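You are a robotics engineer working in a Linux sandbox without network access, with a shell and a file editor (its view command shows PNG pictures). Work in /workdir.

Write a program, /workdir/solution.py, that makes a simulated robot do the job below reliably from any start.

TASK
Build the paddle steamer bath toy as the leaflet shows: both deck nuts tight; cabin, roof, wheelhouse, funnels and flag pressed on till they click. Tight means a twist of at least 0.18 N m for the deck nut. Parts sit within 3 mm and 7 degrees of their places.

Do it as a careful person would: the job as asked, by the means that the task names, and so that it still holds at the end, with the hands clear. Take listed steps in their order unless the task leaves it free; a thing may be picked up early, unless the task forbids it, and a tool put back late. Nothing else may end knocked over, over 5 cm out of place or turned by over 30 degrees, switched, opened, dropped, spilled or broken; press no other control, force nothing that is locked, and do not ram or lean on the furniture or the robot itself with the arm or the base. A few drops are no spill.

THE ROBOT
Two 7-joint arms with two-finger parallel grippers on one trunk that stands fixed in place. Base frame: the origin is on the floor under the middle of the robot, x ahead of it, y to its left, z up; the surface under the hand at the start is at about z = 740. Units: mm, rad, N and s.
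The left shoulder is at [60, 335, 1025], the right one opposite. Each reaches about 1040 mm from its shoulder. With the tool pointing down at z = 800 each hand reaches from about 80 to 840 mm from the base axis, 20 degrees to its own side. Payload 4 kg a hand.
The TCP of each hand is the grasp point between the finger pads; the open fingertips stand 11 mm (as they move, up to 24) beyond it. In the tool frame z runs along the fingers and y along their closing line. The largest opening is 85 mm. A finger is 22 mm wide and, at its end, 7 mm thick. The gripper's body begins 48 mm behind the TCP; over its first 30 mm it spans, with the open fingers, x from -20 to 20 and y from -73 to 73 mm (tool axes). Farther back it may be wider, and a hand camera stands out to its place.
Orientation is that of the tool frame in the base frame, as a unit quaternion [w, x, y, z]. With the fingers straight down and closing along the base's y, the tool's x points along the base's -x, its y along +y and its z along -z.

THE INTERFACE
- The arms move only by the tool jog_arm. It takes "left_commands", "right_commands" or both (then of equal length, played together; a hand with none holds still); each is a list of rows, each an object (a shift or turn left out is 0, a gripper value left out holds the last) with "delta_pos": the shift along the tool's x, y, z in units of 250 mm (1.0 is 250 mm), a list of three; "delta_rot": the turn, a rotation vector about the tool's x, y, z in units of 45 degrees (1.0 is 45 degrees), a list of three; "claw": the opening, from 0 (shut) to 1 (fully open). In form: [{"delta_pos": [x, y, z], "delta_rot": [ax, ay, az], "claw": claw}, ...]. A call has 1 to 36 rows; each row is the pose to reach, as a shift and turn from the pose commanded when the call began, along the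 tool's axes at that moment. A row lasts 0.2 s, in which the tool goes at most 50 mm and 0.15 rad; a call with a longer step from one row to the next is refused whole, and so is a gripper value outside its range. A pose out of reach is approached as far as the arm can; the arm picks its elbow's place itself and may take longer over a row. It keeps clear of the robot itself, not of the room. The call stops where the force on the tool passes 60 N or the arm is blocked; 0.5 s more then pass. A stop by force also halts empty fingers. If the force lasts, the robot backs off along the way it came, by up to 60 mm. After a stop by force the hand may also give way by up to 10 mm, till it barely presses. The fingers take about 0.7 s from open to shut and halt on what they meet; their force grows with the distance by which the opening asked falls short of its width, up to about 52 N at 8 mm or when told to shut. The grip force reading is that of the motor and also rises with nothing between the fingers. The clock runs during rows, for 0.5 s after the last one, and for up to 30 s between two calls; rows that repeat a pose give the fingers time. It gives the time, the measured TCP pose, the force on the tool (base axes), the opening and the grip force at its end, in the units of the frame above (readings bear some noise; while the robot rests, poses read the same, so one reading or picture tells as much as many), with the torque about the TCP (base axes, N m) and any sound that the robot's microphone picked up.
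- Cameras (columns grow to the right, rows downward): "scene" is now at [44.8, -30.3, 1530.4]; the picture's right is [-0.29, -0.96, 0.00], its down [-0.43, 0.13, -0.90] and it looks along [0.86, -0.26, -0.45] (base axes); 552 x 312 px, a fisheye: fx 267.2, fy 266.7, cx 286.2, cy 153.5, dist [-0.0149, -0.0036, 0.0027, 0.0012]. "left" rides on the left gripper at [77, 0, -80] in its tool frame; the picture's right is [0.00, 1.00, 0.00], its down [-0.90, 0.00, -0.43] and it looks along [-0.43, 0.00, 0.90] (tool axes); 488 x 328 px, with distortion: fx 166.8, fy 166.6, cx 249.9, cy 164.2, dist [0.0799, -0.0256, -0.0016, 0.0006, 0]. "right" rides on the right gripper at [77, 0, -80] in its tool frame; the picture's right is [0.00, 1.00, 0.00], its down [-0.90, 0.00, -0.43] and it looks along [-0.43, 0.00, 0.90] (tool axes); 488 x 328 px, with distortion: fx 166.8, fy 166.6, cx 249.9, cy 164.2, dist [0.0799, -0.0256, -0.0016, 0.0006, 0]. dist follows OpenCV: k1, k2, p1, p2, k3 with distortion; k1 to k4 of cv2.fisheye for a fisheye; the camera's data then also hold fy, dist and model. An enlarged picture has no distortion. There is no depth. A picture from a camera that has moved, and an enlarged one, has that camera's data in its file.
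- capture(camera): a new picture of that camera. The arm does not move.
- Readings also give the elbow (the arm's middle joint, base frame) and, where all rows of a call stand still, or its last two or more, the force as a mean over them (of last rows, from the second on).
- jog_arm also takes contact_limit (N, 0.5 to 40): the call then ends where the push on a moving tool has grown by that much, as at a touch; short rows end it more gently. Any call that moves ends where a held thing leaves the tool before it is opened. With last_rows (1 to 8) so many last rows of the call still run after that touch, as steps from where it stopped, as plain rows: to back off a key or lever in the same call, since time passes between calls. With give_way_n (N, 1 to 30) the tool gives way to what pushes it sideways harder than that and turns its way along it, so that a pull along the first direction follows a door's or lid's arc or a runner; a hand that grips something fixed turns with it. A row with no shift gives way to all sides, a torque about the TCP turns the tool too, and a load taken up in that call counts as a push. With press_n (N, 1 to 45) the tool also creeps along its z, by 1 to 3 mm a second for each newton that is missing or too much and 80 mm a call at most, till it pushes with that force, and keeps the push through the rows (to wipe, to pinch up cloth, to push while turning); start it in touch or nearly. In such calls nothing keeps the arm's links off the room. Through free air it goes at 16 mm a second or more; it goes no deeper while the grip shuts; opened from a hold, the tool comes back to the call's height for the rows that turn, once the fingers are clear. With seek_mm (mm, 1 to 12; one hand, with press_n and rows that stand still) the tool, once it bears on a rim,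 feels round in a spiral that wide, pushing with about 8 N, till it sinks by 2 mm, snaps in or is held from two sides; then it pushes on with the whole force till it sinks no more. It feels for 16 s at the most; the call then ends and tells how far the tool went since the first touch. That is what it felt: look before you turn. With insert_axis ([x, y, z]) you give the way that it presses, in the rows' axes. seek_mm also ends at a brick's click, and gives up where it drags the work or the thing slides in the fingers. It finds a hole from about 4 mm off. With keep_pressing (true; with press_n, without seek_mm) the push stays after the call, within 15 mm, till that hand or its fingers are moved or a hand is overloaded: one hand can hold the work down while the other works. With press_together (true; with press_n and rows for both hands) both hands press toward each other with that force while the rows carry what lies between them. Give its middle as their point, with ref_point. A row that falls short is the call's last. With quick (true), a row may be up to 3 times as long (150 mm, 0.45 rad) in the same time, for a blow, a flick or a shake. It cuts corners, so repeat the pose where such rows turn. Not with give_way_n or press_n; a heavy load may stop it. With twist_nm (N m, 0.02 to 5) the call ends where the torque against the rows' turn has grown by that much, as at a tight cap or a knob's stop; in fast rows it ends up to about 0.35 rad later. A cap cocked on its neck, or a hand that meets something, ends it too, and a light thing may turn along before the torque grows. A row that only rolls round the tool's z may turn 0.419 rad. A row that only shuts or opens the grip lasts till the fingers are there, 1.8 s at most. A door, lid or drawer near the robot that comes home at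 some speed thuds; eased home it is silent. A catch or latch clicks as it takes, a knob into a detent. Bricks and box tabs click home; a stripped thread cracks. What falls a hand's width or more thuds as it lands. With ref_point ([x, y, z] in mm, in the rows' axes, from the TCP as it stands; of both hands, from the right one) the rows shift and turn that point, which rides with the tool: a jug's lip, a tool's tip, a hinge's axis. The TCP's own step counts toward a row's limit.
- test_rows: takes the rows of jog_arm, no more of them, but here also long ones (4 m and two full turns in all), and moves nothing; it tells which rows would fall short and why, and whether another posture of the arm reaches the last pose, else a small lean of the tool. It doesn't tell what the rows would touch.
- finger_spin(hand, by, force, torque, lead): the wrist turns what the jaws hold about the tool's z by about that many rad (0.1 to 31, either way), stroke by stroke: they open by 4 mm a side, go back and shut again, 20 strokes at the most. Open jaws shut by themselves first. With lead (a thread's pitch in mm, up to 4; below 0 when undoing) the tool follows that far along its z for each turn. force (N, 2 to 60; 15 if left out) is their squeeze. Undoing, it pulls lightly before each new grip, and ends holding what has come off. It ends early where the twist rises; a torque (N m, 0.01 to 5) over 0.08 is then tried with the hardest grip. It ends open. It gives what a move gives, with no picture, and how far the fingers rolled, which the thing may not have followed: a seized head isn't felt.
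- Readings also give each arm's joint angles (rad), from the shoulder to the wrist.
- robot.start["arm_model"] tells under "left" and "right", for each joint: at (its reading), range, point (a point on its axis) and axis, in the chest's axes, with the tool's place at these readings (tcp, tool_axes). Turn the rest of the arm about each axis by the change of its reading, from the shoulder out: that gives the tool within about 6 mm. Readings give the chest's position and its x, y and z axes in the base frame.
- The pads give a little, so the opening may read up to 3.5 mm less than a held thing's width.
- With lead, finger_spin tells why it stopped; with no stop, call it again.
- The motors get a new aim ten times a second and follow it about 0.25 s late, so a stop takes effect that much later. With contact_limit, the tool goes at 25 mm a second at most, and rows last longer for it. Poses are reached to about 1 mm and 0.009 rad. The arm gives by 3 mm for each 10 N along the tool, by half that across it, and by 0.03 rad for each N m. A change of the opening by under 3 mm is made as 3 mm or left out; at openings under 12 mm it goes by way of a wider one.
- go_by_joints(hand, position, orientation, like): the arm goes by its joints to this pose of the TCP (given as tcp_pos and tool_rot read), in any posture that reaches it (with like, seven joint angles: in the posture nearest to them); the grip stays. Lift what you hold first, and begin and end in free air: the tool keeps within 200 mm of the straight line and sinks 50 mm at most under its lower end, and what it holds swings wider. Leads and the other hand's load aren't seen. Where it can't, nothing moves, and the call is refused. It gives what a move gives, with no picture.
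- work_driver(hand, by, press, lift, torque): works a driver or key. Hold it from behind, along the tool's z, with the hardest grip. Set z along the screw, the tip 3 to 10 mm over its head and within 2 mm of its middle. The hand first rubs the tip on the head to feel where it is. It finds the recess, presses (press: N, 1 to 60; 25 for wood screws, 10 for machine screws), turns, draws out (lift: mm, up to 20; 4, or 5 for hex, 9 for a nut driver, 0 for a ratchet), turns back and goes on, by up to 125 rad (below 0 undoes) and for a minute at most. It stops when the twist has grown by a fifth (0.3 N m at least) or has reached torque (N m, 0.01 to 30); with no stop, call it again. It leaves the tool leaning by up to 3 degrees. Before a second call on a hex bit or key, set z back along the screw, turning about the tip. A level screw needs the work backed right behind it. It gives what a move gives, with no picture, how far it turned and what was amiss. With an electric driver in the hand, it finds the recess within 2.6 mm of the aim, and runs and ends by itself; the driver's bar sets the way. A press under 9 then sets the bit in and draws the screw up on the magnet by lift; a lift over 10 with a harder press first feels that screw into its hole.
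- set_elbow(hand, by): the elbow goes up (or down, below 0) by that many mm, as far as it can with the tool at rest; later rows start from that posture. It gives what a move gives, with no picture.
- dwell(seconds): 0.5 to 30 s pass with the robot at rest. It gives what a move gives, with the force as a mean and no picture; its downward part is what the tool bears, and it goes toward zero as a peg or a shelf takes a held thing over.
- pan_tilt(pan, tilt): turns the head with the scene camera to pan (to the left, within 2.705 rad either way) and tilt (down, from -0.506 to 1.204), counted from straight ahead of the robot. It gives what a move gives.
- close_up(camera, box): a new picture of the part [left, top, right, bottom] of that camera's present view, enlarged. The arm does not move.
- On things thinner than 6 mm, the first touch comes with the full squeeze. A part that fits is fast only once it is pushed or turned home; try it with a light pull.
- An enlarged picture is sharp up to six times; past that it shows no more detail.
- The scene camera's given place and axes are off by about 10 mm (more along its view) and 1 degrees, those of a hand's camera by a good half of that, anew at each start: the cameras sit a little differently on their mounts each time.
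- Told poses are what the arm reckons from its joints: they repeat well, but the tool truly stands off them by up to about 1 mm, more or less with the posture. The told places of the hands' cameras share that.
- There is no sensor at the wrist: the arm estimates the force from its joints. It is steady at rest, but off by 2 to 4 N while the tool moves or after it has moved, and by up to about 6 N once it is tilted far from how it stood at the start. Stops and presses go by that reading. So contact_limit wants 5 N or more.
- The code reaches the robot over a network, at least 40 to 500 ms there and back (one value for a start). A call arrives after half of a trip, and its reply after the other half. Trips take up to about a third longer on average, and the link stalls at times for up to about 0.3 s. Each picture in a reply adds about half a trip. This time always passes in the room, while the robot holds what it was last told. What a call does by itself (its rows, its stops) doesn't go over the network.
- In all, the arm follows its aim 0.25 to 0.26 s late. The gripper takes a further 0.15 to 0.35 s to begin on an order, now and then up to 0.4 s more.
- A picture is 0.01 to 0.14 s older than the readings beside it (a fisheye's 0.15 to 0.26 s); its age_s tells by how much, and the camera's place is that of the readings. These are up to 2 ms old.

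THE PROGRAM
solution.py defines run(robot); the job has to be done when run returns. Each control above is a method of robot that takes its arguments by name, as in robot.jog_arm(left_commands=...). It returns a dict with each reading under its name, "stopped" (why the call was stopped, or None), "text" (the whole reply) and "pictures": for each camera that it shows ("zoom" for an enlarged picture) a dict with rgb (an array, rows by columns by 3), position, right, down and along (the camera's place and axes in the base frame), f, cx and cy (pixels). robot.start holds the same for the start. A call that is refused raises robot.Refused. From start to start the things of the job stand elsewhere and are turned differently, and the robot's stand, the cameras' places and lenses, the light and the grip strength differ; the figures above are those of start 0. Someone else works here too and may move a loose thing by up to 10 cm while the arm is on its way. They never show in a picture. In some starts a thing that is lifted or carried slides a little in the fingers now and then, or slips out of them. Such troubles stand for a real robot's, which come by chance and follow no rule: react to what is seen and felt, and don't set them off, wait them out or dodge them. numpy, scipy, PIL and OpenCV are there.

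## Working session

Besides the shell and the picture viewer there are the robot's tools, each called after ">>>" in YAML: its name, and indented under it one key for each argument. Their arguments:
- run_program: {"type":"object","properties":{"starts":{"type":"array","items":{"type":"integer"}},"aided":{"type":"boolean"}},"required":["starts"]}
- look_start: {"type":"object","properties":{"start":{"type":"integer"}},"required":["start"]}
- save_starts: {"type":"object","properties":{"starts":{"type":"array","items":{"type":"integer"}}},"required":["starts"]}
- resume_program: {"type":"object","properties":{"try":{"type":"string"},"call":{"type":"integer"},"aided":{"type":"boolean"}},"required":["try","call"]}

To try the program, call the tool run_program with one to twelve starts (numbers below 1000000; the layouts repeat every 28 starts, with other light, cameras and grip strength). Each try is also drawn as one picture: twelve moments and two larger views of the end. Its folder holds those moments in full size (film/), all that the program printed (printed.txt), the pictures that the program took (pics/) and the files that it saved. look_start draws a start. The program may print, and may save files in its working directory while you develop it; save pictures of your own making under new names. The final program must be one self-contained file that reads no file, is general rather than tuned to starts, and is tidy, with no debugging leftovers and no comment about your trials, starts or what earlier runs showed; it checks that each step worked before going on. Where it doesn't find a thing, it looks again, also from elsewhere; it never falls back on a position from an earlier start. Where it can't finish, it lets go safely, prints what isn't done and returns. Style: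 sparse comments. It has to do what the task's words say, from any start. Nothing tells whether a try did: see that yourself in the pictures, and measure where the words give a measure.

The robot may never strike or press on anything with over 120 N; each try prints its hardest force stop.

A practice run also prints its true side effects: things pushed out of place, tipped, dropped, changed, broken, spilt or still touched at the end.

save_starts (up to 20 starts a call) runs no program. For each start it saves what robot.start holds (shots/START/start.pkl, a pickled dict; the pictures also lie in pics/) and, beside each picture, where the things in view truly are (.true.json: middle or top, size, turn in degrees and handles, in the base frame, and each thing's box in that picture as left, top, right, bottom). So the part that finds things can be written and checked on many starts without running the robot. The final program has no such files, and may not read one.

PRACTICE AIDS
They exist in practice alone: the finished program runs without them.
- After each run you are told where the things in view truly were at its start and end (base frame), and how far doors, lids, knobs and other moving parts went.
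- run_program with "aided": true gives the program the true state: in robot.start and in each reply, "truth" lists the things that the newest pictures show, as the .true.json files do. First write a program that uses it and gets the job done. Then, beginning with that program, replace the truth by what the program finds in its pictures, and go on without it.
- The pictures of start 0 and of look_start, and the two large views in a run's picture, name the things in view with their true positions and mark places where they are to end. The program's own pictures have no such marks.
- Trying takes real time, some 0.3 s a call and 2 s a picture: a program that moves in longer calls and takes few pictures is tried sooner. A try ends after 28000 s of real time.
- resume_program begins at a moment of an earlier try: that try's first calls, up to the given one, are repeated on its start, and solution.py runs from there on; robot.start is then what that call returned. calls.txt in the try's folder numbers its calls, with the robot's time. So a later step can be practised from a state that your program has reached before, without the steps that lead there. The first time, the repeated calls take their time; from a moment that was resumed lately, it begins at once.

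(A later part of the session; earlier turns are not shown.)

```bash
cd /workdir && cat src/b_parts.py && cat src/a_geom.py | sed -n 1,226p
```

```text
# ---------------------------------------------------------------- the kit (x runs from bow to stern)

def inset(outline, by):
    ahead = unit(np.roll(outline, -1, 0) - outline)[:, ::-1] * [-1, 1]
    behind = np.roll(ahead, 1, 0)
    return outline + (ahead + behind) * by / (1 + np.sum(ahead * behind, 1, keepdims=True))


def walls(bottom, top, height, thickness):
    ribs = np.stack([level(bottom, 0), level(inset(bottom, thickness), 0),
                     level(top, height), level(inset(top, thickness), height)], 1)
    return [np.vstack(pair) for pair in zip(ribs, np.roll(ribs, -1, 0))]


def on_side(azimuth, distance, loop):
    return apply(rz(azimuth) @ shift(0, -distance) @ rx(90), loop)


HALF_PLAN = np.array([(-125, 16), (-100, 32), (-65, 45), (110, 45), (130, 35), (140, 16)], float)
PLAN = np.vstack([[(-140, 0)], HALF_PLAN * [1, -1], HALF_PLAN[::-1]])
STUDS, MAST_X = (-72, 102), -112


def hull_model():
    keel = PLAN * [0.83, 0.86]
    red = [np.vstack([level(keel, 0), level(keel + (PLAN - keel) / 7, 6)]), rod(7.4, 24, 40, 149)]
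    for wall in walls(keel, PLAN, 42, 4.1):
        if np.ptp(wall[:, 0]) < 100:
            red.append(wall)
            continue
        fore, aft = wall[wall[:, 0] < 0], wall[wall[:, 0] > 0]
        notch = [fore * [0, 1, 1] + [x, 0, 0] for x in (25.5, 34.5)]
        sill = [np.vstack([rib[:2], rib[:2] + (rib[2:] - rib[:2]) * 29 / 42]) for rib in notch]
        red += [np.vstack([fore, notch[0]]), np.vstack([aft, notch[1]]), np.vstack(sill)]
    for s in (1, -1):
        red += [box(-56.5, 10.5, 18.4 * s, 21.5 * s, 1, 14), box(-23 + 30.4 * s, -23 + 33.5 * s, -21.5, 21.5, 1, 14)]
    red += [rod(6.1, 1, 42, x) for x in STUDS]
    studs = [("white", lathe([(4.1, 42), (4.1, 57.5), (3, 60)], x)) for x in STUDS]
    return Model([("red", p) for p in red] + studs, [("red", ring(4.65, 40, 149))], 3)


def tray(name, colour, fixtures):
    turns = np.radians([90 * corner + step for corner in range(4) for step in (1, 30, 60, 89)])
    circle = np.c_[np.cos(turns), np.sin(turns)]
    outline = np.sign(circle) * [127, 102] + 18 * circle
    model = Model([(colour, np.vstack([level(inset(outline, 2), 0), level(outline, 11)]))], spacing=5)
    model.sharp[:] = False
    rim = [(colour, p) for p in walls(outline, outline, 11, 4)]
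    return Kind(name, model, yaws=30, obstacle=Model(rim + [(None, p) for p in fixtures], spacing=3))


def pinch(centre, width, depth, frames=(np.eye(4),), cost=0.0, final=True, tilts=range(0, 360, 10)):
    """Grasps across the y of each frame, at each tilt, with the fingertips depth beyond centre.

    Only a final grasp may put the part in its place.
    """
    back = shift(0, 0, depth - tip(width))
    return [Grasp(shift(*centre) @ frame @ ry(tilt) @ rx(180) @ rz(flip) @ back, width, cost, final)
            for frame in frames for tilt in tilts for flip in (0, 180)]


def improvised_grasps(model, pose, floor):
    """Grasps from above on any two opposed bulges of a part as it lies."""
    points = apply(pose, np.vstack([model.cloud, model.points]))
    grasps = []
    for spin, roll in itertools.product(range(0, 180, 10), (0, -8, 8)):
        frame = shift(*apply(pose, model.centre)[:2], floor) @ rz(heading(pose[:3, np.argmin(np.abs(pose[2, :3]))]) + spin) @ rx(roll)
        local = apply(inv(frame), points)
        for aside, height in itertools.product(range(-28, 29, 4), (0.3, 3, 5.5, 8, 12)):
            beyond = np.maximum(np.abs(local[:, 0] - aside) - 10, height + 1 - local[:, 2])
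            between, nearby = local[beyond < 0], local[beyond < 2.5, 1]
            if len(between) < 10:
                continue
            low, high = between[:, 1].min(), between[:, 1].max()
            one, other = (between[np.abs(between[:, 1] - side) < 0.5, ::2] for side in (low, high))
            skew = max(norm(one[:, None] - other, axis=2).min() / (high - low + 1), (low - nearby.min()) / 3, (nearby.max() - high) / 3)
            if 7 < high - low < 72 and skew < 0.25:
                width = round(high - low)
                tool = inv(pose) @ frame @ shift(aside, (low + high) / 2, height + tip(width)) @ rx(180)
                cost = 1.5 + 8 * skew + abs(aside) / 20 + 2 * ramp(between[:, 2].max() - height, 8, 2)
                grasps += [Grasp(tool @ flip, width, cost, False) for flip in HALF_TURN]
    return grasps


class Kind:
    """A sort of thing. turns leave it unchanged. Each of downs may point down when it rests, each of leans when it is propped up."""

    def __init__(self, name, model, turns=(np.eye(4),), downs=((0, 0, -1),), grasps=(), yaws=180, obstacle=None, leans=()):
        self.name, self.model, self.turns, self.grasps, self.yaws = name, model, np.array(turns), grasps, yaws
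        self.obstacle = obstacle or model
        self.paint = model.solids[0][0]
        self.rests, self.leans = [self._lying(down) for down in downs], [self._lying(down) for down in leans]

    def _lying(self, down):
        rest = twist(np.r_[0, 0, 0, Rotation.align_vectors([[0, 0, -1]], [down])[0].as_rotvec()])
        return shift(*-apply(rest, self.model.centre)[:2], -apply(rest, self.model.corners)[:, 2].min()) @ rest

    def resting_poses(self, step, rests):
        """Each of the rests at the origin, spun in steps of that many degrees."""
        poses = []
        for rest in rests:
            folds = np.sum((rest @ self.turns @ inv(rest))[:, 2, 2] > 0.999)
            span = 360 / folds if folds < 8 else step
            poses += [rz(yaw) @ rest for yaw in np.arange(0, span - 1e-6, step) if abs(wrap(yaw)) <= self.yaws]
        return poses

    def stance(self, pose):
        """0 for the usual way to rest, 1 for another, 2 for propped up."""
        likeness = [np.max((rest @ self.turns)[:, 2, :3] @ pose[2, :3]) for rest in self.rests + self.leans]
        return int(np.digitize(np.argmax(likeness), [1, len(self.rests)]))

    def steady(self, rest):
        corners = apply(rest, self.model.corners)
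        return np.ptp(corners[corners[:, 2] < 0.6, :2], axis=0).max() > 0.45 * corners[:, 2].max()

    def settled(self, pose, floor):
        """The resting pose closest to pose."""
        ups = np.vstack([(rest @ self.turns)[:, 2, :3] for rest in self.rests]) @ pose[:3, :3].T
        up, centre = ups[np.argmax(ups[:, 2])], apply(pose, self.model.centre)
        pose = twist(np.r_[centre, unit(np.cross(up, [0, 0, 1])) * np.arccos(min(up[2], 1))]) @ shift(*-centre) @ pose
        return shift(z=floor - apply(pose, self.model.corners)[:, 2].min()) @ pose

    def matched(self, pose, other):
        """Like nearest, but a round part is spun to match exactly."""
        pose = self.nearest(pose, other)
        return pose @ rz(heading((inv(pose) @ other)[:3, 0])) if len(self.turns) >= len(ROUND) else pose

    def nearest(self, pose, other):
        """Of the poses that look like pose, the one turned least from other."""
        poses = pose @ self.turns
        return poses[np.argmax(np.sum(poses[:, :3, :3] * other[:3, :3], (1, 2)))]


Grasp = collections.namedtuple("Grasp", "tool width cost final")
TRAY_FLOOR = 4
ROUND = [rz(a) for a in range(0, 360, 15)]
ACROSS = ROUND[:12]
HALF_TURN = [rz(0), rz(180)]
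END_OR_SIDE = [(0, 0, -1), (1, 0, 0), (0, 0, 1)]
VANE_UP = [-rz(a)[:3, 0] for a in range(-80, 81, 20)]
ANY_FACE = [(0, 0, -1), (0, 1, 0), (1, 0, 0), (0, 0, 1)]

MAST_HOLDER = (40, -88)
GREEN_TRAY = tray("green tray", "tray", [
    rod(7, 1, 18, *MAST_HOLDER), rod(7, 1, 40, -98, -86), rod(3, 1, 18, -45, -30), rod(4, 1, 11, -108, -34)])
GREY_TRAY = tray("grey tray", "grey", [box(x - 10, x + 10, y - 2, y + 2, 1, 10) for x in (-12, 102) for y in (-77, -43)])
LEAFLET = Kind("leaflet", Model([("white", apply(ry(30), box(0, 3, -210, 210, 3, 95)))], spacing=6), yaws=30, obstacle=Model(
    [(None, np.vstack([box(2, 195, -217, 217, 0, 1), box(155, 195, -217, 217, 264, 265)]))], spacing=6))

HULL = Kind("hull", hull_model(), grasps=[
    g for s in (1, -1) for g in pinch((6, 41.5 * s, 32), 4, 10, [rx(-8.5 * s)])])
BALLAST = Kind(
    "ballast block", Model([("grey", box(-30, 30, -18, 18, -13, 13))], rounding=0.8),
    HALF_TURN + [rx(180), ry(180)], ANY_FACE[:3],
    pinch((0, 0, 0), 36, 2) + pinch((0, 0, 0), 26, 2, [rx(90)], 1, False))
AXLE = Kind(
    "paddle wheel axle", Model([("yellow", rod(28.7, 46.8, 67)), ("yellow", rod(28.7, -67, -46.8)),
                                ("white", rod(4.1, -69, 69)), ("white", rod(8.1, -24, 24))]),
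    ROUND + [turn @ rx(180) for turn in ROUND], [(1, 0, 0), (0, 0, -1)], pinch((0, 0, 0), 16, 10, ACROSS))
DECK = Kind(
    "deck", Model([("cream", np.vstack([level(inset(PLAN, -0.45), z) for z in (3.5, 4)])), ("cream", box(-31, 61.4, -22.2, 22.2, 3.6, 16)),
                   ("cream", rod(7.6, 3.6, 20, MAST_X)), (None, np.vstack([level(PLAN, z) for z in (0, 3.2)]))],
                  [("cream", ring(4.4, 4, x)) for x in STUDS] + [("cream", ring(4.3, 20, MAST_X))], 3, (0, 0.8, 0, 0)),
    grasps=pinch((15, 0, 10), 44, 4.5) + pinch((-15, 0, 10), 44, 4.5, cost=1))
NUT = Kind(
    "deck nut", Model([("blue", lathe([(13.45, 0), (13.45, 12), (11, 16.4)]))], [("blue", ring(4.5, 0)[::-1])], 1.5),
    ROUND, END_OR_SIDE, pinch((0, 0, 7), 27, 3, ACROSS) + pinch((0, 0, 10), 27, 2.3, ACROSS, 2))
CABIN = Kind(
    "cabin", Model([("white", box(-50, 50, -26, 26, 0, 30)), ("white", box(-46.1, 46.1, -22.2, 22.2, 2, 36))],
                   [("yellow", on_side(a, 26.4, ring(5, 0, x, 18, 16))) for a in (0, 180) for x in (-33, -11, 11, 33)],
                   rounding=(1.8, 0.3)),
    HALF_TURN, ANY_FACE,
    pinch((0, 0, 16), 52, 6) + pinch((30, 0, 16), 52, 6, cost=1) + pinch((-30, 0, 16), 52, 6, cost=1)
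    + pinch((0, 0, 16.3), 57.7, 3.6, [rx(20), rx(-20)], 3, False))
ROOF = Kind(
    "cabin roof", Model([("blue", box(-50, 50, -26, 26, 0, 11)), ("blue", box(-43.6, -22.4, -12.5, 12.5, 2, 19))]
                        + [("blue", lathe([(8, 2), (8, 19.5), (7, 21)], x)) for x in (2, 34)], rounding=(1.5, 1, 0, 0)),
    downs=[(0, 0, -1), (0, 0, 1)],
    grasps=pinch((0, 0, 6), 52, 4.5) + pinch((25, 0, 6), 52, 4.5, cost=1) + pinch((-25, 0, 6), 52, 4.5, cost=1)
    + pinch((0, 0, 6), 52, 2.6, cost=5, tilts=(-10, 10)) + pinch((0, 0, 6), 52, 0.8, cost=6, tilts=(-20, 20))
    + pinch((2, 0, 16), 16, 3.5, ACROSS[::3], 2))
WHEELHOUSE = Kind(
    "wheelhouse", Model([("yellow", box(-14, 14, -16, 16, 0, 26))],
                        [("yellow", on_side(a + b, d, level([(-w, 13), (w, 13), (w, 22), (-w, 22)], 0.2)))
                         for a, d, w in ((0, 16, 10), (90, 14, 12)) for b in (0, 180)], 1.5, 2),
    HALF_TURN, ANY_FACE,
    pinch((0, 0, 13), 32, 6) + pinch((0, 0, 13), 28, 6, [rz(90)]) + pinch((0, 0, 13), 26, 6, [rx(90)], 1, False)
    + pinch((0, 0, 13), 39, 6, [rz(15), rz(-15)], 3, False) + pinch((0, 0, 13), 36, 6, [rz(75), rz(105)], 3, False))
FUNNEL = Kind(
    "funnel", Model([("red", rod(11.4, 0, 34.8)), ("dark", rod(12.05, 34.8, 44))],
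                    [("dark", ring(8.4, 44)), ("red", ring(8.4, 0)[::-1])], 1.5),
    ROUND, END_OR_SIDE,
    pinch((0, 0, 22), 23, 7, ACROSS) + pinch((0, 0, 33), 24, 7, ACROSS, 0.5) + pinch((0, 0, 22), 23, 3.5, ACROSS, 2))
MAST = Kind(
    "mast", Model([("white", rod(6.2, 15, 60.2)), ("white", lathe([(4.1, 60.2), (4.1, 81.6), (3.4, 82.6)])),
                   ("white", lathe([(3.1, 82.6), (3.1, 97), (2.4, 98)])), ("white", lathe([(3.3, 0), (4.1, 1), (4.1, 15)]))], spacing=1.5),
    ROUND, END_OR_SIDE[:2], pinch((0, 0, 48), 12, 5, ACROSS))
BASKET = Kind(
    "lookout basket", Model([("red", lathe([(10, 0), (12, 2.2), (12.15, 14)]))], [("red", ring(10.1, 14)), ("red", ring(4.5, 0)[::-1])], 1.5),
    ROUND, END_OR_SIDE, pinch((0, 0, 7), 24, 4.5, ACROSS) + pinch((0, 0, 10.5), 24, 3, ACROSS, 0.7))
FLAG = Kind(
    "flag", Model([("green", lathe([(6.15, 0), (6.15, 19.1), (4.15, 22)])),
                   ("green", np.array([(x, y, z) for y in (1, -1) for x, z in ((5, 4), (5, 20), (26, 12))], float))],
                  [("green", ring(3.4, 0)[::-1])], 1.2),
    downs=[(0, 0, -1), (0.2, 0.98, 0), (0.2, -0.98, 0)], leans=VANE_UP,
    grasps=pinch((0, 0, 12), 12, 6) + [
        g for s in (1, -1) for g in pinch((0, 0, 12), 12, 1.4, [rz(90 - 23 * s), rz(90 - 27 * s)], 1, tilts=[-90 * s])])
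RUDDER = Kind(
    "rudder", Model([("yellow", lathe([(7.25, 0), (7.25, 14.1), (4.9, 16.1)])), ("yellow", lathe([(2.9, -18), (4.05, -16.7), (4.05, 1)])),
                     ("yellow", box(9.6, 29.9, -1.8, 1.8, -33.8, 2)), ("yellow", box(4, 16, -1.8, 1.8, 0.5, 7))], (), 1.5, (0, 0, 0.9, 0.4)),
    downs=[(0, 0, -1), (0.18, 0.98, 0), (0.18, -0.98, 0)], leans=VANE_UP,
    grasps=pinch((1, 0, 12), 14, 2.5) + [
        g for s in (1, -1) for g in pinch((0, 0, 19.3), 14, 5, [rz(90 - 10.2 * s)], 1, tilts=[-90 * s, -80 * s])])
SPOT = Kind("spot to press on", Model([("white", box(-1, 1, -1, 1, -3, -1))]), grasps=[
    Grasp(turn @ ry(tilt) @ shift(-9 * bool(tilt)) @ rx(180) @ flip @ shift(z=-tip(0)), 0, 0, True)
    for turn in ROUND for tilt in range(0, 41, 10) for flip in HALF_TURN])

# entry: how far above its place a part first meets its host. askew: how else it may be set on, to be righted afterwards.
Step = collections.namedtuple("Step", "kind place host entry fastening askew", defaults=(None, ()))
STEPS = [
    Step(BALLAST, shift(-23, 0, 18), HULL, 9),
    Step(AXLE, shift(30, 0, 33) @ rx(90), HULL, 38),
    Step(DECK, shift(0, 0, 42.3), HULL, 18),
    Step(NUT, shift(STUDS[1], 0, 46.4), HULL, 14, "screw"),
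    Step(NUT, shift(STUDS[0], 0, 46.4), HULL, 14, "screw"),
    Step(CABIN, shift(15, 0, 46.7), DECK, 12, "click"),
    Step(ROOF, shift(15, 0, 77.1), CABIN, 6, "click"),
    Step(WHEELHOUSE, shift(-18, 0, 88.2), ROOF, 8, "click"),
    Step(FUNNEL, shift(17, 0, 88.2), ROOF, 10, "click"),
    Step(FUNNEL, shift(49, 0, 88.2), ROOF, 10, "click"),
    Step(MAST, shift(MAST_X, 0, 47.3), DECK, 15),
    Step(BASKET, shift(MAST_X, 0, 107.4), MAST, 38),
    Step(FLAG, shift(MAST_X, 0, 129.3), MAST, 15.4, "click", ROUND[1:]),
    Step(RUDDER, shift(149, 0, 40), HULL, 18, None, [shift(z=8) @ rz(a) for a in range(-105, 106, 15)]),
]
"""Builds the paddle steamer bath toy with two arms.

Every part has a model made of convex solids. The models serve to find the parts in the
pictures, to measure them on the table and in the fingers, and to plan clear grasps.
"""
import collections
import functools
import itertools
import re

import cv2
import numpy as np
from scipy.optimize import least_squares
from scipy.spatial import ConvexHull, KDTree
from scipy.spatial.transform import Rotation

inv = np.linalg.inv
norm = np.linalg.norm


# ---------------------------------------------------------------- poses

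def shift(x=0.0, y=0.0, z=0.0):
    pose = np.eye(4)
    pose[:3, 3] = x, y, z
    return pose


def twist(vector):
    """Pose from three shifts (mm) and a rotation vector (rad)."""
    pose = shift(*vector[:3])
    pose[:3, :3] = cv2.Rodrigues(np.array(vector[3:6], float))[0]
    return pose


def untwist(pose):
    return np.r_[pose[:3, 3], Rotation.from_matrix(pose[:3, :3]).as_rotvec()]


def rx(degrees):
    return twist([0, 0, 0, np.radians(degrees), 0, 0])


def ry(degrees):
    return twist([0, 0, 0, 0, np.radians(degrees), 0])


def rz(degrees):
    return twist([0, 0, 0, 0, 0, np.radians(degrees)])


def apply(pose, points):
    return np.asarray(points, float) @ pose[:3, :3].T + pose[:3, 3]


def unit(v):
    return v / np.maximum(norm(v, axis=-1, keepdims=True), 1e-12)


def wrap(degrees):
    return (degrees + 180) % 360 - 180


def heading(v):
    return np.degrees(np.arctan2(v[1], v[0]))


def angle(a, b):
    return np.degrees(np.arccos(np.clip(np.dot(a, b), -1, 1)))


def lean(pose):
    return angle(pose[:3, 2], [0, 0, 1])


def turn_between(a, b):
    return np.degrees(np.arccos(np.clip((np.sum(a[:3, :3] * b[:3, :3]) - 1) / 2, -1, 1)))


def about(point, pose):
    return shift(*point) @ pose @ inv(shift(*point))


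def alike(a, b, mm, degrees):
    return norm((a - b)[:3, 3]) < mm and turn_between(a, b) < degrees


def ramp(x, low, high):
    return np.clip((x - low) / (high - low), 0, 1)


# ---------------------------------------------------------------- models

def grid(*axes):
    return np.array(list(itertools.product(*axes)), float)


def box(x0, x1, y0, y1, z0, z1):
    return grid((x0, x1), (y0, y1), (z0, z1))


def ring(radius, z, x=0.0, y=0.0, sides=28):
    a = np.arange(sides) * 2 * np.pi / sides
    return np.c_[x + radius * np.cos(a), y + radius * np.sin(a), np.full(sides, float(z))]


def lathe(profile, x=0.0, y=0.0):
    return np.vstack([ring(radius, z, x, y) for radius, z in profile])


def rod(radius, z0, z1, x=0.0, y=0.0):
    return lathe([(radius, z0), (radius, z1)], x, y)


def level(outline, z):
    return np.c_[outline, np.full(len(outline), float(z))]


class Model:
    """Convex solids, each (colour, corners), and marks, each (colour, loop).

    A mark is the rim of a hole or a patch. It runs anticlockwise as seen from outside,
    and its colour is the one around it. A solid without a colour is not looked for in pictures.
    """

    def __init__(self, solids, marks=(), spacing=2.0, rounding=0.0):
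        self.solids, self.marks = solids, marks
        self.rounding = np.broadcast_to(rounding, len(solids))
        self.corners = np.vstack([points for _, points in solids])
        hulls = [ConvexHull(points) for _, points in solids]
        planes = [h.equations[np.unique(h.equations.round(4) + 0.0, axis=0, return_index=True)[1]] for h in hulls]
        self.planes = np.vstack(planes)
        self.first = np.cumsum([0] + [len(p) for p in planes[:-1]])
        self.centre, self.half = (self.corners.min(0) + self.corners.max(0)) / 2, np.ptp(self.corners, axis=0) / 2
        self.radius = norm(self.corners - self.centre, axis=1).max()
        self._sample_edges(hulls, spacing)
        self.cloud = self._sample_faces(hulls, max(3.0, spacing))

    def _sample_edges(self, hulls, spacing):
        edges = []
        for (colour, points), hull, rounding in zip(self.solids, hulls, self.rounding):
            normals = hull.equations[:, :3]
            for i, k in zip(*np.nonzero(hull.neighbors > np.arange(len(normals))[:, None])):
                j = hull.neighbors[i, k]
                if normals[i] @ normals[j] < 0.9995:
                    edges.append((*points[np.delete(hull.simplices[i], k)], normals[i], normals[j], colour, False, rounding))
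        for colour, loop in self.marks:
            normal = unit(np.cross(loop[1] - loop[0], loop[2] - loop[1]))
            for a, b in zip(loop, np.roll(loop, -1, 0)):
                edges.append((a, b, normal, unit(np.cross(normal, b - a)), colour, True, 0))
        a, b, n1, n2, colour, mark, rounding = map(np.array, zip(*edges))
        count = np.maximum(1, np.round(norm(b - a, axis=1) / spacing)).astype(int)
        i = np.repeat(np.arange(len(a)), count)
        points = a[i] + (b - a)[i] * np.concatenate([(np.arange(n) + 0.5) / n for n in count])[:, None]
        exposed = np.ones(len(i), bool)
        for n, other in ((n1[i], n2[i]), (n2[i], n1[i])):
            inward = unit(n * np.sum(n * other, 1, keepdims=True) - other)
            exposed &= self.distance(points + 0.3 * inward + 0.05 * n) > 0.01
        keep = (exposed | mark[i]) & np.array([c is not None for c in colour])[i]
        i = i[keep]
        self.points, self.tangents, self.lengths = points[keep], unit(b - a)[i], (norm(b - a, axis=1) / count)[i]
        self.n1, self.n2, self.colours, self.is_mark = n1[i], n2[i], colour[i], mark[i]
        cosines = np.sum(self.n1 * self.n2, 1, keepdims=True)
        self.sharp, self.fillets = cosines[:, 0] < 0.6, rounding[i, None]
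        self.cores = self.points - self.fillets * (self.n1 + self.n2) / np.maximum(1 + cosines, 0.5)

    def _sample_faces(self, hulls, spacing):
        cloud = [self.corners]
        for hull in hulls:
            for a, b, c in hull.points[hull.simplices]:
                u, v = np.meshgrid(np.linspace(0, 1, 2 + int(norm(b - a) / spacing)),
                                   np.linspace(0, 1, 2 + int(norm(c - a) / spacing)))
                inside = u + v <= 1.001
                cloud.append(a + np.outer(u[inside], b - a) + np.outer(v[inside], c - a))
        cloud = np.vstack(cloud)
        return cloud[np.unique(np.round(cloud / spacing), axis=0, return_index=True)[1]]

    def distance(self, points):
        """Lower bound of each point's distance from the model, below zero inside it."""
        heights = (batch @ self.planes[:, :3].T + self.planes[:, 3] for batch in np.array_split(points, 1 + len(points) // 500))
        return np.concatenate([np.maximum.reduceat(h, self.first, axis=1).min(1) for h in heights])

    def clearance(self, pose, cloud, enough):
        local = (cloud - pose[:3, 3]) @ pose[:3, :3]
        near = local[(np.abs(local - self.centre) < self.half + enough).all(1)]
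        return min(enough, self.distance(near).min()) if len(near) else enough

    def hides(self, points, eye, grow=-0.03):
        if len(points) > 500:
            eye = np.broadcast_to(eye, points.shape)
            return np.concatenate([self.hides(points[i:i + 500], eye[i:i + 500], grow) for i in range(0, len(points), 500)])
        heights = points @ self.planes[:, :3].T + self.planes[:, 3] - grow
        rates = (eye - points) @ self.planes[:, :3].T + 1e-9
        t = -heights / rates
        enter = np.maximum.reduceat(np.where(rates < 0, t, 0), self.first, axis=1)
        leave = np.minimum.reduceat(np.where(rates > 0, t, 1), self.first, axis=1)
        return (np.maximum(enter, 0) < np.minimum(leave, 1)).any(1)

    def edges_seen(self, eye, most=1500):
        """Indices of the edge samples seen from eye, and which of them are outlines."""
        sight = unit(eye - self.points)
        d1, d2 = np.sum(sight * self.n1, 1), np.sum(sight * self.n2, 1)
        outline = (d1 * d2 < 0) & ~self.is_mark
        crease = np.where(self.is_mark, d1 > 0.15, self.sharp & (np.minimum(d1, d2) > 0.15))
        i = np.nonzero(outline | crease)[0]
        i = i[::1 + len(i) // most]
        i = i[~self.hides(self.points[i], eye)]
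        return i, outline[i] | self.is_mark[i]


def tip(opening):
    """How far the fingertips stand beyond the TCP."""
    return np.sqrt(57 ** 2 - (opening / 2 - 6) ** 2) - 33


@functools.lru_cache(None)
def gripper(opening):
    y, z = opening / 2, tip(opening)
    finger = [box(-11, 11, y, y + 7, z - 37.5, z), box(-9, 9, y + 1, y + 13.5, z - 42, z - 6),
              box(-14, 14, y + 1, y + 32, z - 62, z - 42),
              np.vstack([box(-14, 14, y + 18, y + 32, z - 55, z - 43), box(-14, 14, 48 + y / 5, 64 + y / 5, -85, -62)]),
              np.vstack([box(-20, 20, y + 1, y + 15, z - 48, z - 36), box(-20, 20, 5, 22, -80, -70)])]
    body = [np.vstack([box(-20, 20, -25, 25, -80, -62), box(-24, 24, -44, 44, -100, -82)]), rod(40, -140, -93),
            rod(47, -350, -138), box(-58, -33, -22, 22, -122, -77), box(35, 102, -17, 17, -120, -82),
            box(35, 88, -48, 48, -168, -133)]
    return Model([(None, p) for p in finger + [p * [1, -1, 1] for p in finger] + body], spacing=12)
```

```bash
cd /workdir && cat src/g_build.py && cat src/d_robot.py
```

```text
# ---------------------------------------------------------------- building

NUT_TWIST, NUT_PITCH = 0.27, 1.25
CATCHES = sum(step.fastening == "click" for step in STEPS)


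class Builder(Worker):
    def berth_hull(self):
        """Moves the hull to where both arms can work on it, clearing that place first."""
        bench = self.bench
        self.find(bench.loose)
        berths = bench.berths(*self.arms)
        for part in bench.in_the_way(berths[0][0]):
            move = self.pick(part, lambda planner: planner.off(berths[0][0]))
            self.put_down(move)
            self.inspect(move.arm, part)
        berths = [berth for berth in berths if not bench.in_the_way(berth[0])]
        move = self.pick(bench.boat, lambda planner: planner.towards(berths))
        self.put_down(move)
        self.sight_boat(move.arm)
        if not alike(bench.boat.pose, move.target, 10, 5):
            raise Setback("the hull is off its berth")
        bench.berth = bench.boat.pose

    def slide_back(self):
        """Slides the boat back to its berth without lifting it."""
        bench, boat = self.bench, self.bench.boat
        move, _ = self.close_in(boat, lambda: Planner(bench, self.arms, boat, 45).straight_to(bench.berth), self.sight_boat)
        arm = move.arm
        if abs(arm.grip(0) - move.grasp.width) < 4:
            goal = bench.berth @ inv(boat.pose) @ arm.tool
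            arm.jog(arm.path(arm.tool, shift(z=(arm.tool - goal)[2, 3]) @ goal, pace=8))
            bench.move_boat(bench.berth)
        self.let_go(arm, move.release)
        self.sight_boat(arm)

    def find_seat(self, arm, part, step, view):
        """Measures the boat, then the part that takes the new one, and returns the new one's place."""
        bench = self.bench
        boat = apply(bench.boat.pose, bench.boat.kind.model.points)
        views = [view, arm.look(boat[norm((boat - (bench.boat.pose @ step.place)[:3, 3])[:, :2], axis=1) < 75])]
        fit = Fit(bench.boat.kind.model, bench.boat.pose, views, (0.5, 0.5, 0.15, 0.05, 0.05, 0.2), 2, bench.things(bench.boat))
        note("boat", fit.score, fit.share, fit.change)  # DEV
        bench.move_boat(fit.pose)
        others = bench.things(bench.boat) + [(kind.model, fit.pose @ place) for kind, place in bench.built if kind is not step.host]
        host = fit.pose @ bench.place_of(step.host)
        tilt, reach = (1.5, 3) if step.host is MAST else (0.05, 1.5)
        task = views, (0.3, 0.3, 0.1, tilt, tilt, 0.3), reach, others, host
        fit = Fit(step.host.model, host, *task)
        if step.host is MAST:
            # The mast has play in its socket, and a held part may hide most of it.
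            leaning = Fit(MAST.model, host @ bench.mast_lean, *task)
            fit = leaning if leaning.score > fit.score + 0.2 else fit
            if fit.score > 0.75 and fit.share > 0.05:
                bench.mast_lean = inv(host) @ fit.pose
        note("host", fit.score, fit.share, fit.change)  # DEV
        return part.kind.matched(fit.pose @ inv(bench.place_of(step.host)) @ step.place, part.pose)

    def come_over(self, arm, step, place):
        """Carries the held part to above a place in the boat's frame, wherever the boat has got to."""
        boat = self.bench.boat
        # From straight above, the deck would hide the hull.
        stop = shift(*boat.pose[:3, :2] @ [-90, -105] * (step.kind is DECK)) @ boat.pose @ place
        self.travel(arm, shift(z=min(step.entry + 30, 58)) @ stop @ inv(arm.hold))
        self.sight_boat(arm)
        arm.glide(shift(*(boat.pose @ place - stop)[:2, 3]) @ arm.tool, pace=20)

    def line_up(self, arm, step, aim):
        """Brings the held part just over its place, aim mm aside. Returns the place and the height above it."""
        part = arm.part
        for enough in (0.28, 0.28, 0.28, 0.35, 0.45, 0.6, 0.9, 1.5):
            seat = self.find_seat(arm, part, step, self.weigh_up(arm, 12))
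            askew = heading((inv(seat) @ part.pose)[:3, 0])
            goal = shift(*aim[:2], step.entry + 3) @ seat @ rz(askew if step.askew and abs(askew) > 7 else 0)
            error = apply(goal, part.kind.model.corners) - part.corners
            miss = norm(error[:, :2], axis=1).mean()
            note("error", error.mean(0), miss)  # DEV
            if miss < enough and abs(error[:, 2].mean()) < 2:
                return seat, step.entry + 3 - error[:, 2].mean()
            tool = goal @ inv(part.pose) @ arm.tool
            if not alike(tool, arm.tool, 200, 25):
                break
            arm.glide(shift(z=max(12, arm.tool[2, 3] - tool[2, 3])) @ tool, tool, pace=8)
        raise Setback(f"the {part.kind.name} doesn't line up")

    def insert(self, move, step):
        """Lowers the held part into its place, feeling for it if it lands on an edge, and lets go."""
        arm, part, place = move.arm, move.arm.part, inv(self.bench.boat.pose) @ move.target
        spare = step.entry - 3 if step.fastening == "screw" else min(0.6 * step.entry, 5)
        for aim in [np.zeros(3), *ring(0.8, 0, sides=3)]:
            self.come_over(arm, step, place)
            seat, height = self.line_up(arm, step, aim)
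            bottom = arm.tool[2, 3] - height + (8 if move.target[2, 3] > seat[2, 3] + 4 else 0)
            self.link.clicked = False
            arm.feel([0, 0, bottom - 2 - arm.tool[2, 3]], 8)
            note("LEFT", step.kind.name, arm.tool[2, 3] - bottom)  # DEV
            if arm.tool[2, 3] > bottom + spare:
                arm.feel([0, 0, bottom - 8 - arm.tool[2, 3]], 12)
            if arm.tool[2, 3] > bottom + spare:
                arm.look(part.corners, 15)  # DEV
                arm.press(12, seek_mm=5 if aim.any() else 3)
                note("SOUGHT", step.kind.name, arm.tool[2, 3] - bottom)  # DEV
            if arm.tool[2, 3] < bottom + spare:
                if step.fastening == "click" and lean(arm.tool) > 145 and alike(arm.tool @ arm.hold, seat, 15, 3.5):
                    arm.press(20)
                    note("PRESSED", step.kind.name, arm.tool[2, 3] - bottom)  # DEV
                part.seat, part.fast = seat, step.fastening == "click" and self.link.clicked
                return self.let_go(arm, move.release)
            arm.rise(step.entry)
        raise Setback(f"the {part.kind.name} doesn't go in")

    def bring(self, part, step):
        seat = self.bench.boat.pose @ step.place
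        targets = [(seat, 0)] + [(seat @ askew, 2 + turn_between(askew, np.eye(4)) / 180) for askew in step.askew]
        for _ in range(4):
            move = self.pick(part, lambda planner: planner.towards(targets))
            if move.final:
                break
            self.put_down(move)
            self.inspect(move.arm, part)
        else:
            raise Setback(f"no grasp brings the {part.kind.name} to its place")
        self.insert(move, step)
        return move.arm

    def gauge(self, arm, part, step):
        """Measures a part that sits on the boat, and its place."""
        if part.kind is DECK:
            # The deck comes first, as it decides how much of the hull shows.
            part.pose = Fit(DECK.model, part.pose, [arm.look(part.corners, 15)], (4, 4, 1, 1, 1, 2), 6).pose
        self.sight_boat(arm)
        view = arm.look(part.corners, 15)
        part.seat = self.find_seat(arm, part, step, view)
        guess = shift(*(part.seat - part.pose)[:2, 3]) @ part.pose
        others, pivot = self.bench.things(part), shift(*guess[:3, 3])
        nudges = [shift(z=z) for z in (-8, -4, 4)] + [rz(a) for a in (-30, -15, 15, 30) if step.askew]
        fit = Fit(part.kind.model, guess, [view], (0.5, 0.5, 3, 1, 1, 8), 4, others, pivot).improved(nudges, 0.7)
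        if fit.score < 0.25:
            # Its place may have been measured amiss.
            loose = Fit(part.kind.model, guess, [view], (4, 4, 1, 2, 2, 8), 6, others, pivot)
            loose = loose.improved(nudges + [shift(*offset) for offset in ring(3, 0, sides=6)], 0.7)
            fit = loose if loose.score > FAIR_FIT else fit
        note("RESULT", step.kind.name, fit.score, fit.share, inv(part.seat) @ part.kind.matched(fit.pose, part.seat))  # DEV
        if fit.score < 0.25 and not part.fast:
            part.lose()
            raise Setback(f"the {part.kind.name} is not on the boat")
        # A part that seems to sit lower than its place may be nearer to the camera than it looks.
        sight = unit(view.pose[:3, 3] - apply(fit.pose, part.kind.model.centre))
        nearer = shift(*sight * sight[2] * max(0, (part.seat - fit.pose)[2, 3])) @ fit.pose
        part.pose = part.kind.matched(min(fit.pose, nearer, key=lambda pose: norm((pose - part.seat)[:2, 3])), part.seat)
        return view

    def right(self, part, step):
        """Takes a part on the boat from above, and turns and lowers it into its place."""
        def plan():
            askew = heading((inv(part.pose) @ part.seat)[:3, 0])
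            part_way = [(part.pose @ rz(askew / n), 3 * n) for n in (2, 3) if step.askew and abs(askew) > 30]
            return Planner(self.bench, self.arms, part, 45).best(part.pose, [(part.seat, 0), *part_way])

        move, view = self.close_in(part, plan, lambda arm: self.gauge(arm, part, step))
        arm, height = move.arm, (part.pose - part.seat)[2, 3]
        self.take(part, move, arm.look(part.corners).tool)
        if not step.askew or height > step.entry - 2:
            part.seat = None
            arm.rise(step.entry + 10)
            self.insert(move, step)
            return arm
        pivot = part.pose[:3, 3]
        turn = arm.spin_to(about(pivot, rz(heading(move.target[:3, 0]) - heading(part.pose[:3, 0]))) @ arm.tool)
        self.link.clicked = False
        arm.jog([about(pivot, rz(a)) @ arm.tool for a in np.r_[np.linspace(0, turn, 3 + int(abs(turn) / 5)), turn]])
        arm.feel([0, 0, -height - 3], 8)
        part.fast |= self.link.clicked
        self.let_go(arm, move.release)
        return arm

    def touch(self, arms, point, keep_off=()):
        """Sets the shut fingertips of one of the arms on a point, given in the boat's frame."""
        bench, spot = self.bench, Part(SPOT)

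        def plan():
            spot.pose = shift(*apply(bench.boat.pose, point)) @ shift(z=8)
            return Planner(bench, arms, spot, keep_off=keep_off).straight_to(spot.pose)

        arm = self.close_in(spot, plan, self.sight_boat)[0].arm
        arm.feel([0, 0, -14], 6)
        return arm

    def press_on(self, kind, place):
        """Presses ever harder on top of a part, placed in the boat's frame, until there is a click."""
        self.link.clicked = False
        arm = self.touch(self.arms, apply(place, [0, 0, kind.model.corners[:, 2].max()]))
        for force in (20, 32, 45):
            if not self.link.clicked:
                arm.press(force)
        if not self.link.clicked:
            arm.deepen(9)
        self.let_go(arm, 0)
        return arm

    def press_home(self, part, step):
        arm = self.press_on(step.kind, inv(self.bench.boat.pose) @ part.pose)
        part.fast = self.link.clicked
        return arm

    def screw_down(self, part, step):
        """One hand holds the far end of the boat down while the other turns the nut."""
        bench = self.bench
        far_end = [MAST_X, 0, 62] if step.place[0, 3] > 0 else [STUDS[1], 0, 62]
        helper = self.arms[0 if apply(bench.boat.pose, far_end)[1] > part.centre[1] else 1]
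        sweep = lathe([(radius, z) for radius in (60, 100, 140) for z in range(80, 400, 15)]) + part.centre
        self.touch([helper], far_end, [sweep]).press(15, keep_pressing=True)
        helper.steadying, arm = True, helper.other
        self.close_in(part, lambda: Planner(bench, [arm], part, 4).straight_to(part.pose), lambda _: self.centre_nut(arm, part, step))
        lowest = (arm.tool + part.seat - part.pose)[2, 3] + 4
        for _ in range(24):
            # Opened wider or held lower, the fingers would sweep against the mast's socket.
            arm.jog([shift(z=max(0, lowest - arm.tool[2, 3])) @ arm.tool] * 4, 34)
            arm.wind_back()
            reply = self.link("finger_spin", hand=arm.name, by=3, force=20, torque=NUT_TWIST, lead=NUT_PITCH)
            if "stopped" in reply["text"]:
                break
        part.fast = "rose to the torque" in reply["text"]
        if part.fast:
            part.pose = part.seat
        self.let_go(arm, arm.opening)
        self.let_go(helper, 0)
        return arm

    def centre_nut(self, arm, part, step):
        view = self.gauge(arm, part, step)
        part.pose = shift(*part.seat[:2, 3], part.pose[2, 3])
        return view

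    def next_action(self, part, step, leeway):
        """What the part still needs, if anything."""
        if part.seat is None:
            return self.bring
        offset = inv(part.seat) @ part.pose
        aligned = abs(heading(offset[:3, 0])) < 3 + leeway
        straight = aligned and norm(offset[:2, 3]) < 2 + leeway and lean(offset) < 5.5 + leeway
        if step.fastening == "click" and part.fast:
            return self.right if step.askew and not aligned else None
        if offset[2, 3] < 2 + leeway and (part.fast if step.fastening else straight):
            return None
        if offset[2, 3] > step.entry - 1 or not step.fastening or step.askew and not aligned:
            return self.right
        return self.screw_down if step.fastening == "screw" else self.press_home

    def install(self, step):
        part = min((p for p in self.bench.loose if p.kind is step.kind),
                   key=lambda p: (p.seat is None, p.lost_at is None, p.pose is None))
        for _ in range(7):
            if not alike(self.bench.boat.pose, self.bench.berth, 18, 8):
                self.slide_back()
            action = self.next_action(part, step, min(0.4 * part.handlings, 2.4))
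            if not action:
                return self.bench.attach(part, step.place)
            part.handlings = 1 if part.seat is None else part.handlings + 1
            note("ACTION", action.__name__, part.kind.name, self.link.state["time"])  # DEV
            self.gauge(action(part, step), part, step)
        raise Setback(f"the {part.kind.name} doesn't settle in its place")

    def check_catches(self):
        """Presses the top parts once more if a catch was heard to let go."""
        for kind, place in self.bench.built:
            if self.link.catches < CATCHES and kind in (WHEELHOUSE, FUNNEL, FLAG):
                self.press_on(kind, place)
        if self.link.catches < CATCHES:
            raise Setback("a catch has let go")

    def stand_back(self):
        for arm in sorted(self.arms, key=lambda a: -a.tool[2, 3]):
            self.park(arm)


def run(robot):
    builder = Builder(robot)
    jobs = [("setting up", builder.get_ready), ("hull", builder.berth_hull)]
    jobs += [(step.kind.name, functools.partial(builder.install, step)) for step in STEPS]
    jobs += [("last check of the catches", builder.check_catches)]
    jobs = resumed(builder, jobs)  # DEV
    try:
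        while jobs:
            checkpoint(builder, len(jobs))  # DEV
            builder.persist(jobs[0][1])
            jobs.pop(0)
        print("The steamer is built.")
    except Exception as trouble:
        _log(_tb.format_exc())  # DEV
        print(f"Stopped: {trouble}. Not done: {', '.join(name for name, _ in jobs)}.")
    try:
        builder.persist(builder.stand_back)
    except Setback as setback:
        print(f"The hands are not clear: {setback}.")


# ---------------------------------------------------------------- the robot

HAND_CAMERA = shift(77, 0, -80) @ ry(-25.6) @ rz(90)
UPPER_ARM, FOREARM, HAND = 420.8, 314.4, 309.5
JOINT_LIMITS = np.array([3.054, 2.199, 3.054, 2.53, 3.054, 2.042, 3.054])
WIDE_OPEN = 85


class Setback(Exception):
    """Something didn't work out. Looking again and retrying may help."""


class Link:
    """The robot, its latest readings, and the catches it has heard take."""

    def __init__(self, robot):
        self.robot, self.state = robot, dict(robot.start)
        self.clicked, self.catches = False, 0

    def __call__(self, control, **arguments):
        try:
            reply = getattr(self.robot, control)(**arguments)
        except self.robot.Refused as refusal:
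            raise Setback(f"{control} was refused: {refusal}") from refusal
        self.state.update(reply)
        sounds = "".join(re.findall("heard:.*", reply["text"]))
        clicks = len(re.findall("snap|click", sounds))
        self.clicked |= clicks > 0
        self.catches += clicks - sounds.count("pop")
        return reply


class Camera:
    def __init__(self, link, name):
        self.link, self.name, self.lens = link, name, link.state["pictures"][name]
        self.mount, self.gains = np.eye(4), np.ones(3)

    def picture(self, middle, half):
        size = np.array(self.lens["rgb"].shape[1::-1])
        middle = np.clip(middle, half + 0.5, size - half - 0.5)
        return self.link("close_up", camera=self.name, box=np.r_[middle - half, middle + half].tolist())["pictures"]["zoom"]

    def view(self, picture):
        return View(picture, self.mount, self.gains)

    def balance(self, view, points, tint):
        """Sets the colour gains from points that mostly have that tint, and lifts a dim picture."""
        colours = sample(view.rgb, view.project(points)[None])[0][view.shows(points)]
        if len(colours) > 20:
            seen = np.median(colours / (colours.mean(1, keepdims=True) + 1e-3), 0)
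            self.gains = self.gains * tint / np.clip(seen, 0.8, 1.25) * np.clip(125 / np.median(colours), 1, 2)


def spins(axis, angles):
    i, j = (axis + 1) % 3, (axis + 2) % 3
    matrices = np.zeros((*angles.shape, 3, 3))
    matrices[..., axis, axis] = 1
    matrices[..., i, i] = matrices[..., j, j] = np.cos(angles)
    matrices[..., j, i], matrices[..., i, j] = np.sin(angles), -np.sin(angles)
    return matrices


class Arm:
    def __init__(self, link, name):
        self.link, self.name, self.side = link, name, 1 if name == "left" else -1
        self.shoulder = np.array([60, 330 * self.side, 1025])
        self.parking = shift(290, 590 * self.side, 960) @ rz(30 * self.side) @ rx(180)
        self.camera, self.bracket = Camera(link, name), HAND_CAMERA
        self.part = self.hold = self.way_back = self.other = None
        self.steadying = False

    def read(self, name):
        return np.array(self.link.state[f"{self.name}_{name}"], float)

    @property
    def tool(self):
        return twist(np.r_[self.read("tcp_pos"), Rotation.from_quat(np.roll(self.read("tool_rot"), -1)).as_rotvec()])

    @property
    def opening(self):
        return float(self.read("opening"))

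    @property
    def shape(self):
        return gripper(int(np.clip(self.opening, 0, WIDE_OPEN)))

    def postures(self, tools):
        """For each tool pose: how awkward it is (inf when out of reach), and the best joint angles."""
        wrist = tools[:, :3, 3] - HAND * tools[:, :3, 2] - self.shoulder
        span = np.clip(norm(wrist, axis=1, keepdims=True), 200, 734)
        ahead = unit(wrist)
        up = unit([0, 0, 1] - ahead * ahead[:, 2:])
        along = (UPPER_ARM ** 2 - FOREARM ** 2 + span ** 2) / (2 * span)
        swivel = np.radians(np.arange(-20, 71, 15))[:, None, None]
        elbow = ahead * along + np.sqrt(UPPER_ARM ** 2 - along ** 2) * (
            up * np.cos(swivel) + np.cross(up, ahead) * self.side * np.sin(swivel))
        q1, q2 = np.arctan2(elbow[..., 1], elbow[..., 0]), np.arccos(elbow[..., 2] / UPPER_ARM)
        frame = spins(2, q1) @ spins(1, q2)
        forearm = ((ahead * span - elbow)[..., None, :] @ frame)[..., 0, :]
        q3, q4 = np.arctan2(forearm[..., 1], forearm[..., 0]), np.arccos(forearm[..., 2] / FOREARM)
        rest = np.swapaxes(frame @ spins(2, q3) @ spins(1, q4), -1, -2) @ (tools[:, :3, :3] * [-1, -1, 1])
        q5, q6 = np.arctan2(rest[..., 1, 2], rest[..., 0, 2]), np.arccos(np.clip(rest[..., 2, 2], -1, 1))
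        q7 = np.arctan2(rest[..., 2, 1], -rest[..., 2, 0])
        joints = np.stack([-self.side * q1, q2, self.side * q3, q4, self.side * q5, q6, self.side * q7], -1)
        room = JOINT_LIMITS - np.abs(joints)
        cost = (0.7 * (swivel[..., 0] - 0.2) ** 2 + 5 * np.sum(np.maximum(0.6 - room, 0) ** 2, -1) + 0.1 * q5 ** 2
                + 1.5 * ramp(q4, 0.6, 0.2) ** 2 + 1.5 * ramp(q6, 0.5, 0.1))
        cost[(room.min(-1) < 0.12) | (q4 < 0.2)] = np.inf
        return cost.min(0), joints[cost.argmin(0), np.arange(len(tools))]

    def within_reach(self, tool):
        wrist = tool[:3, 3] - HAND * tool[:3, 2] - self.shoulder
        excess = max(0, norm(wrist[:2]) - np.sqrt(max(731.7 ** 2 - wrist[2] ** 2, 0)))
        return shift(*-excess * unit(wrist[:2])) @ tool

    def drawn_back(self, tool):
        """Pointing down with much the same spin, high up and at an easy distance."""
        facing = heading(tool[:3, 3] - HAND * tool[:3, 2] - self.shoulder)
        return shift(*self.shoulder) @ rz(facing) @ shift(450) @ rz(np.clip(self._chart(tool)[6] - facing, -150, 150)) @ rx(180)

    def _chart(self, tool):
        """Place, lean and spin. The spin jumps only where the last joint can't pass."""
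        swing = unit(np.cross([0, 0, -1], tool[:3, 2])) * np.radians(180 - lean(tool))
        facing = heading(tool[:3, 3] - HAND * tool[:3, 2] - self.shoulder)
        spin = heading(twist(np.r_[0, 0, 0, -swing])[:3, :3] @ tool[:3, 0])
        return np.r_[tool[:3, 3], swing, facing + wrap(spin - facing)]

    def spin_to(self, tool):
        return self._chart(tool)[6] - self._chart(self.tool)[6]

    def path(self, *stops, pace=45.0):
        """Rows through the stops, easing into and out of each."""
        poses = []
        for start, end in zip(stops, stops[1:]):
            a, b = self._chart(start), self._chart(end)
            if alike(start, end, 120, 12):
                b[6] = a[6] + wrap(b[6] - a[6])
            count = int(1.6 * max(norm(b[:3] - a[:3]) / pace, (norm(b[3:6] - a[3:6]) + np.radians(abs(b[6] - a[6]))) / 0.148)) + 1
            for share in (1 - np.cos(np.arange(1, count + 1) * np.pi / count)) / 2:
                c = a + (b - a) * share
                poses.append(twist(c) @ rz(c[6]) @ rx(180))
        return poses

    def _rows(self, origin, poses, opening=None):
        claw = {} if opening is None else {"claw": float(np.clip(opening / WIDE_OPEN, 0, 1))}
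        changes = [untwist(inv(origin) @ pose) for pose in poses]
        for before, change in zip(changes, changes[1:]):
            if norm((change - before)[3:]) > np.pi:
                change[3:] -= 2 * np.pi * unit(change[3:])
        return {f"{self.name}_commands": [
            {"delta_pos": (c[:3] / 250).tolist(), "delta_rot": (c[3:] * 4 / np.pi).tolist(), **claw} for c in changes]}

    def can_follow(self, poses):
        poses = poses[::-(1 + len(poses) // 36)][::-1]
        return "fall short" not in self.link("test_rows", **self._rows(self.tool, poses))["text"]

    def jog(self, poses, opening=None, **options):
        """Moves through the poses and tells why it stopped early, if it did."""
        origin = self.tool
        for i in range(0, len(poses), 36):
            stopped = self.link("jog_arm", **self._rows(origin, poses[i:i + 36], opening), **options)["stopped"]
            if stopped:
                return stopped
            origin = poses[i:i + 36][-1]
        return None

    def glide(self, *stops, pace=45.0):
        stopped = self.jog(self.path(self.tool, *stops, pace=pace) + [stops[-1]] * 2)
        if stopped or norm(self.read("wrist_force")) > 13:
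            raise Setback(f"the {self.name} arm {stopped or 'has met something'}")

    def rise(self, by):
        self.ease_off()
        self.glide(shift(z=by) @ self.tool, pace=20)

    def feel(self, way, force):
        """Moves along way till it meets that much force, and tells how far it got."""
        start, count = self.tool, int(min(norm(way) / 2.5, 33)) + 1
        self.jog([shift(*np.multiply(way, min(i, count) / count)) @ start for i in range(1, count + 2)], contact_limit=force)
        return (self.tool - start)[:3, 3] @ unit(np.array(way, float))

    def _pressing_way(self):
        """Down, and a little towards the shoulder, since the arm gives outwards under load."""
        return unit(np.r_[0.2 * unit((self.shoulder - self.tool[:3, 3])[:2]), -1])

    def press(self, force, **options):
        way = [0, 0, -1] if "seek_mm" in options else self._pressing_way()
        self.jog([self.tool] * 10, press_n=force, insert_axis=(way @ self.tool[:3, :3]).tolist(), **options)

    def deepen(self, force):
        """Changes the push by about that much."""
        self.jog([shift(*0.65 * force * share * self._pressing_way()) @ self.tool for share in (0.3, 0.7, 1, 1)])

    def ease_off(self):
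        for _ in range(3):
            if self.read("wrist_force")[2] > 7:
                self.deepen(-self.read("wrist_force")[2])

    def grip(self, opening):
        self.jog([self.tool] * 2, opening)
        return self.opening

    def wind_back(self):
        """Rolls the wrist to where it has half a turn ahead of it."""
        self.jog([self.tool @ rz(a) for a in np.linspace(0, -90 - self.side * np.degrees(self.read("joint angles")[6]), 13)])

    def swing_to(self, tool, detours=2):
        try:
            self.link("go_by_joints", hand=self.name, position=tool[:3, 3].tolist(), like=self.postures(tool[None])[1][0].tolist(),
                      orientation=np.roll(Rotation.from_matrix(tool[:3, :3]).as_quat(), 1).tolist())
        except Setback:
            if not detours:
                raise
            way = self.path(self.tool, tool)
            for stop in (self.within_reach(shift(z=50) @ way[len(way) // 2]), tool):
                self.swing_to(stop, detours - 1)

    def measure_bracket(self, views):
        """Finds the camera's told place on the hand. Spun views tell it apart from the small offset in the tool's readings."""
        axes = np.vstack([np.c_[view.tool[:3, :3], np.eye(3, 2)] for view in views])
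        gaps = np.concatenate([(view.tool - view.reading)[:3, 3] - [0, 0, 0.5] for view in views])
        self.bracket = shift(*np.linalg.lstsq(axes, gaps, rcond=None)[0][:3]) @ self.bracket

    def look(self, points, margin=8.0):
        """A view that frames the points."""
        lens = self.camera.lens
        local = apply(inv(self.tool @ self.bracket @ self.camera.mount), points)
        local = np.vstack([local + [s * margin, s * margin, 0] for s in (1, -1)])
        flat = np.clip(local[:, :2] / np.maximum(local[:, 2:], 1), [-1.35, -0.95], [1.35, 0.95])
        matrix = np.array([[lens["f"], 0, lens["cx"]], [0, lens["fy"], lens["cy"]], [0, 0, 1]])
        pixels = cv2.projectPoints(level(flat, 1), np.zeros(3), np.zeros(3), matrix, np.array(lens["dist"], float))[0][:, 0]
        size = np.array(lens["rgb"].shape[1::-1])
        half = size / 2 * np.clip(np.max(np.ptp(pixels, axis=0) / size), 1 / 6, 0.99)
        view = self.camera.view(self.camera.picture((pixels.min(0) + pixels.max(0)) / 2, half))
        view.tool, view.reading = view.told @ inv(self.bracket), self.tool
        view.blockers = [(self.shape, view.tool), (self.other.shape, self.other.tool)]
        return view
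```

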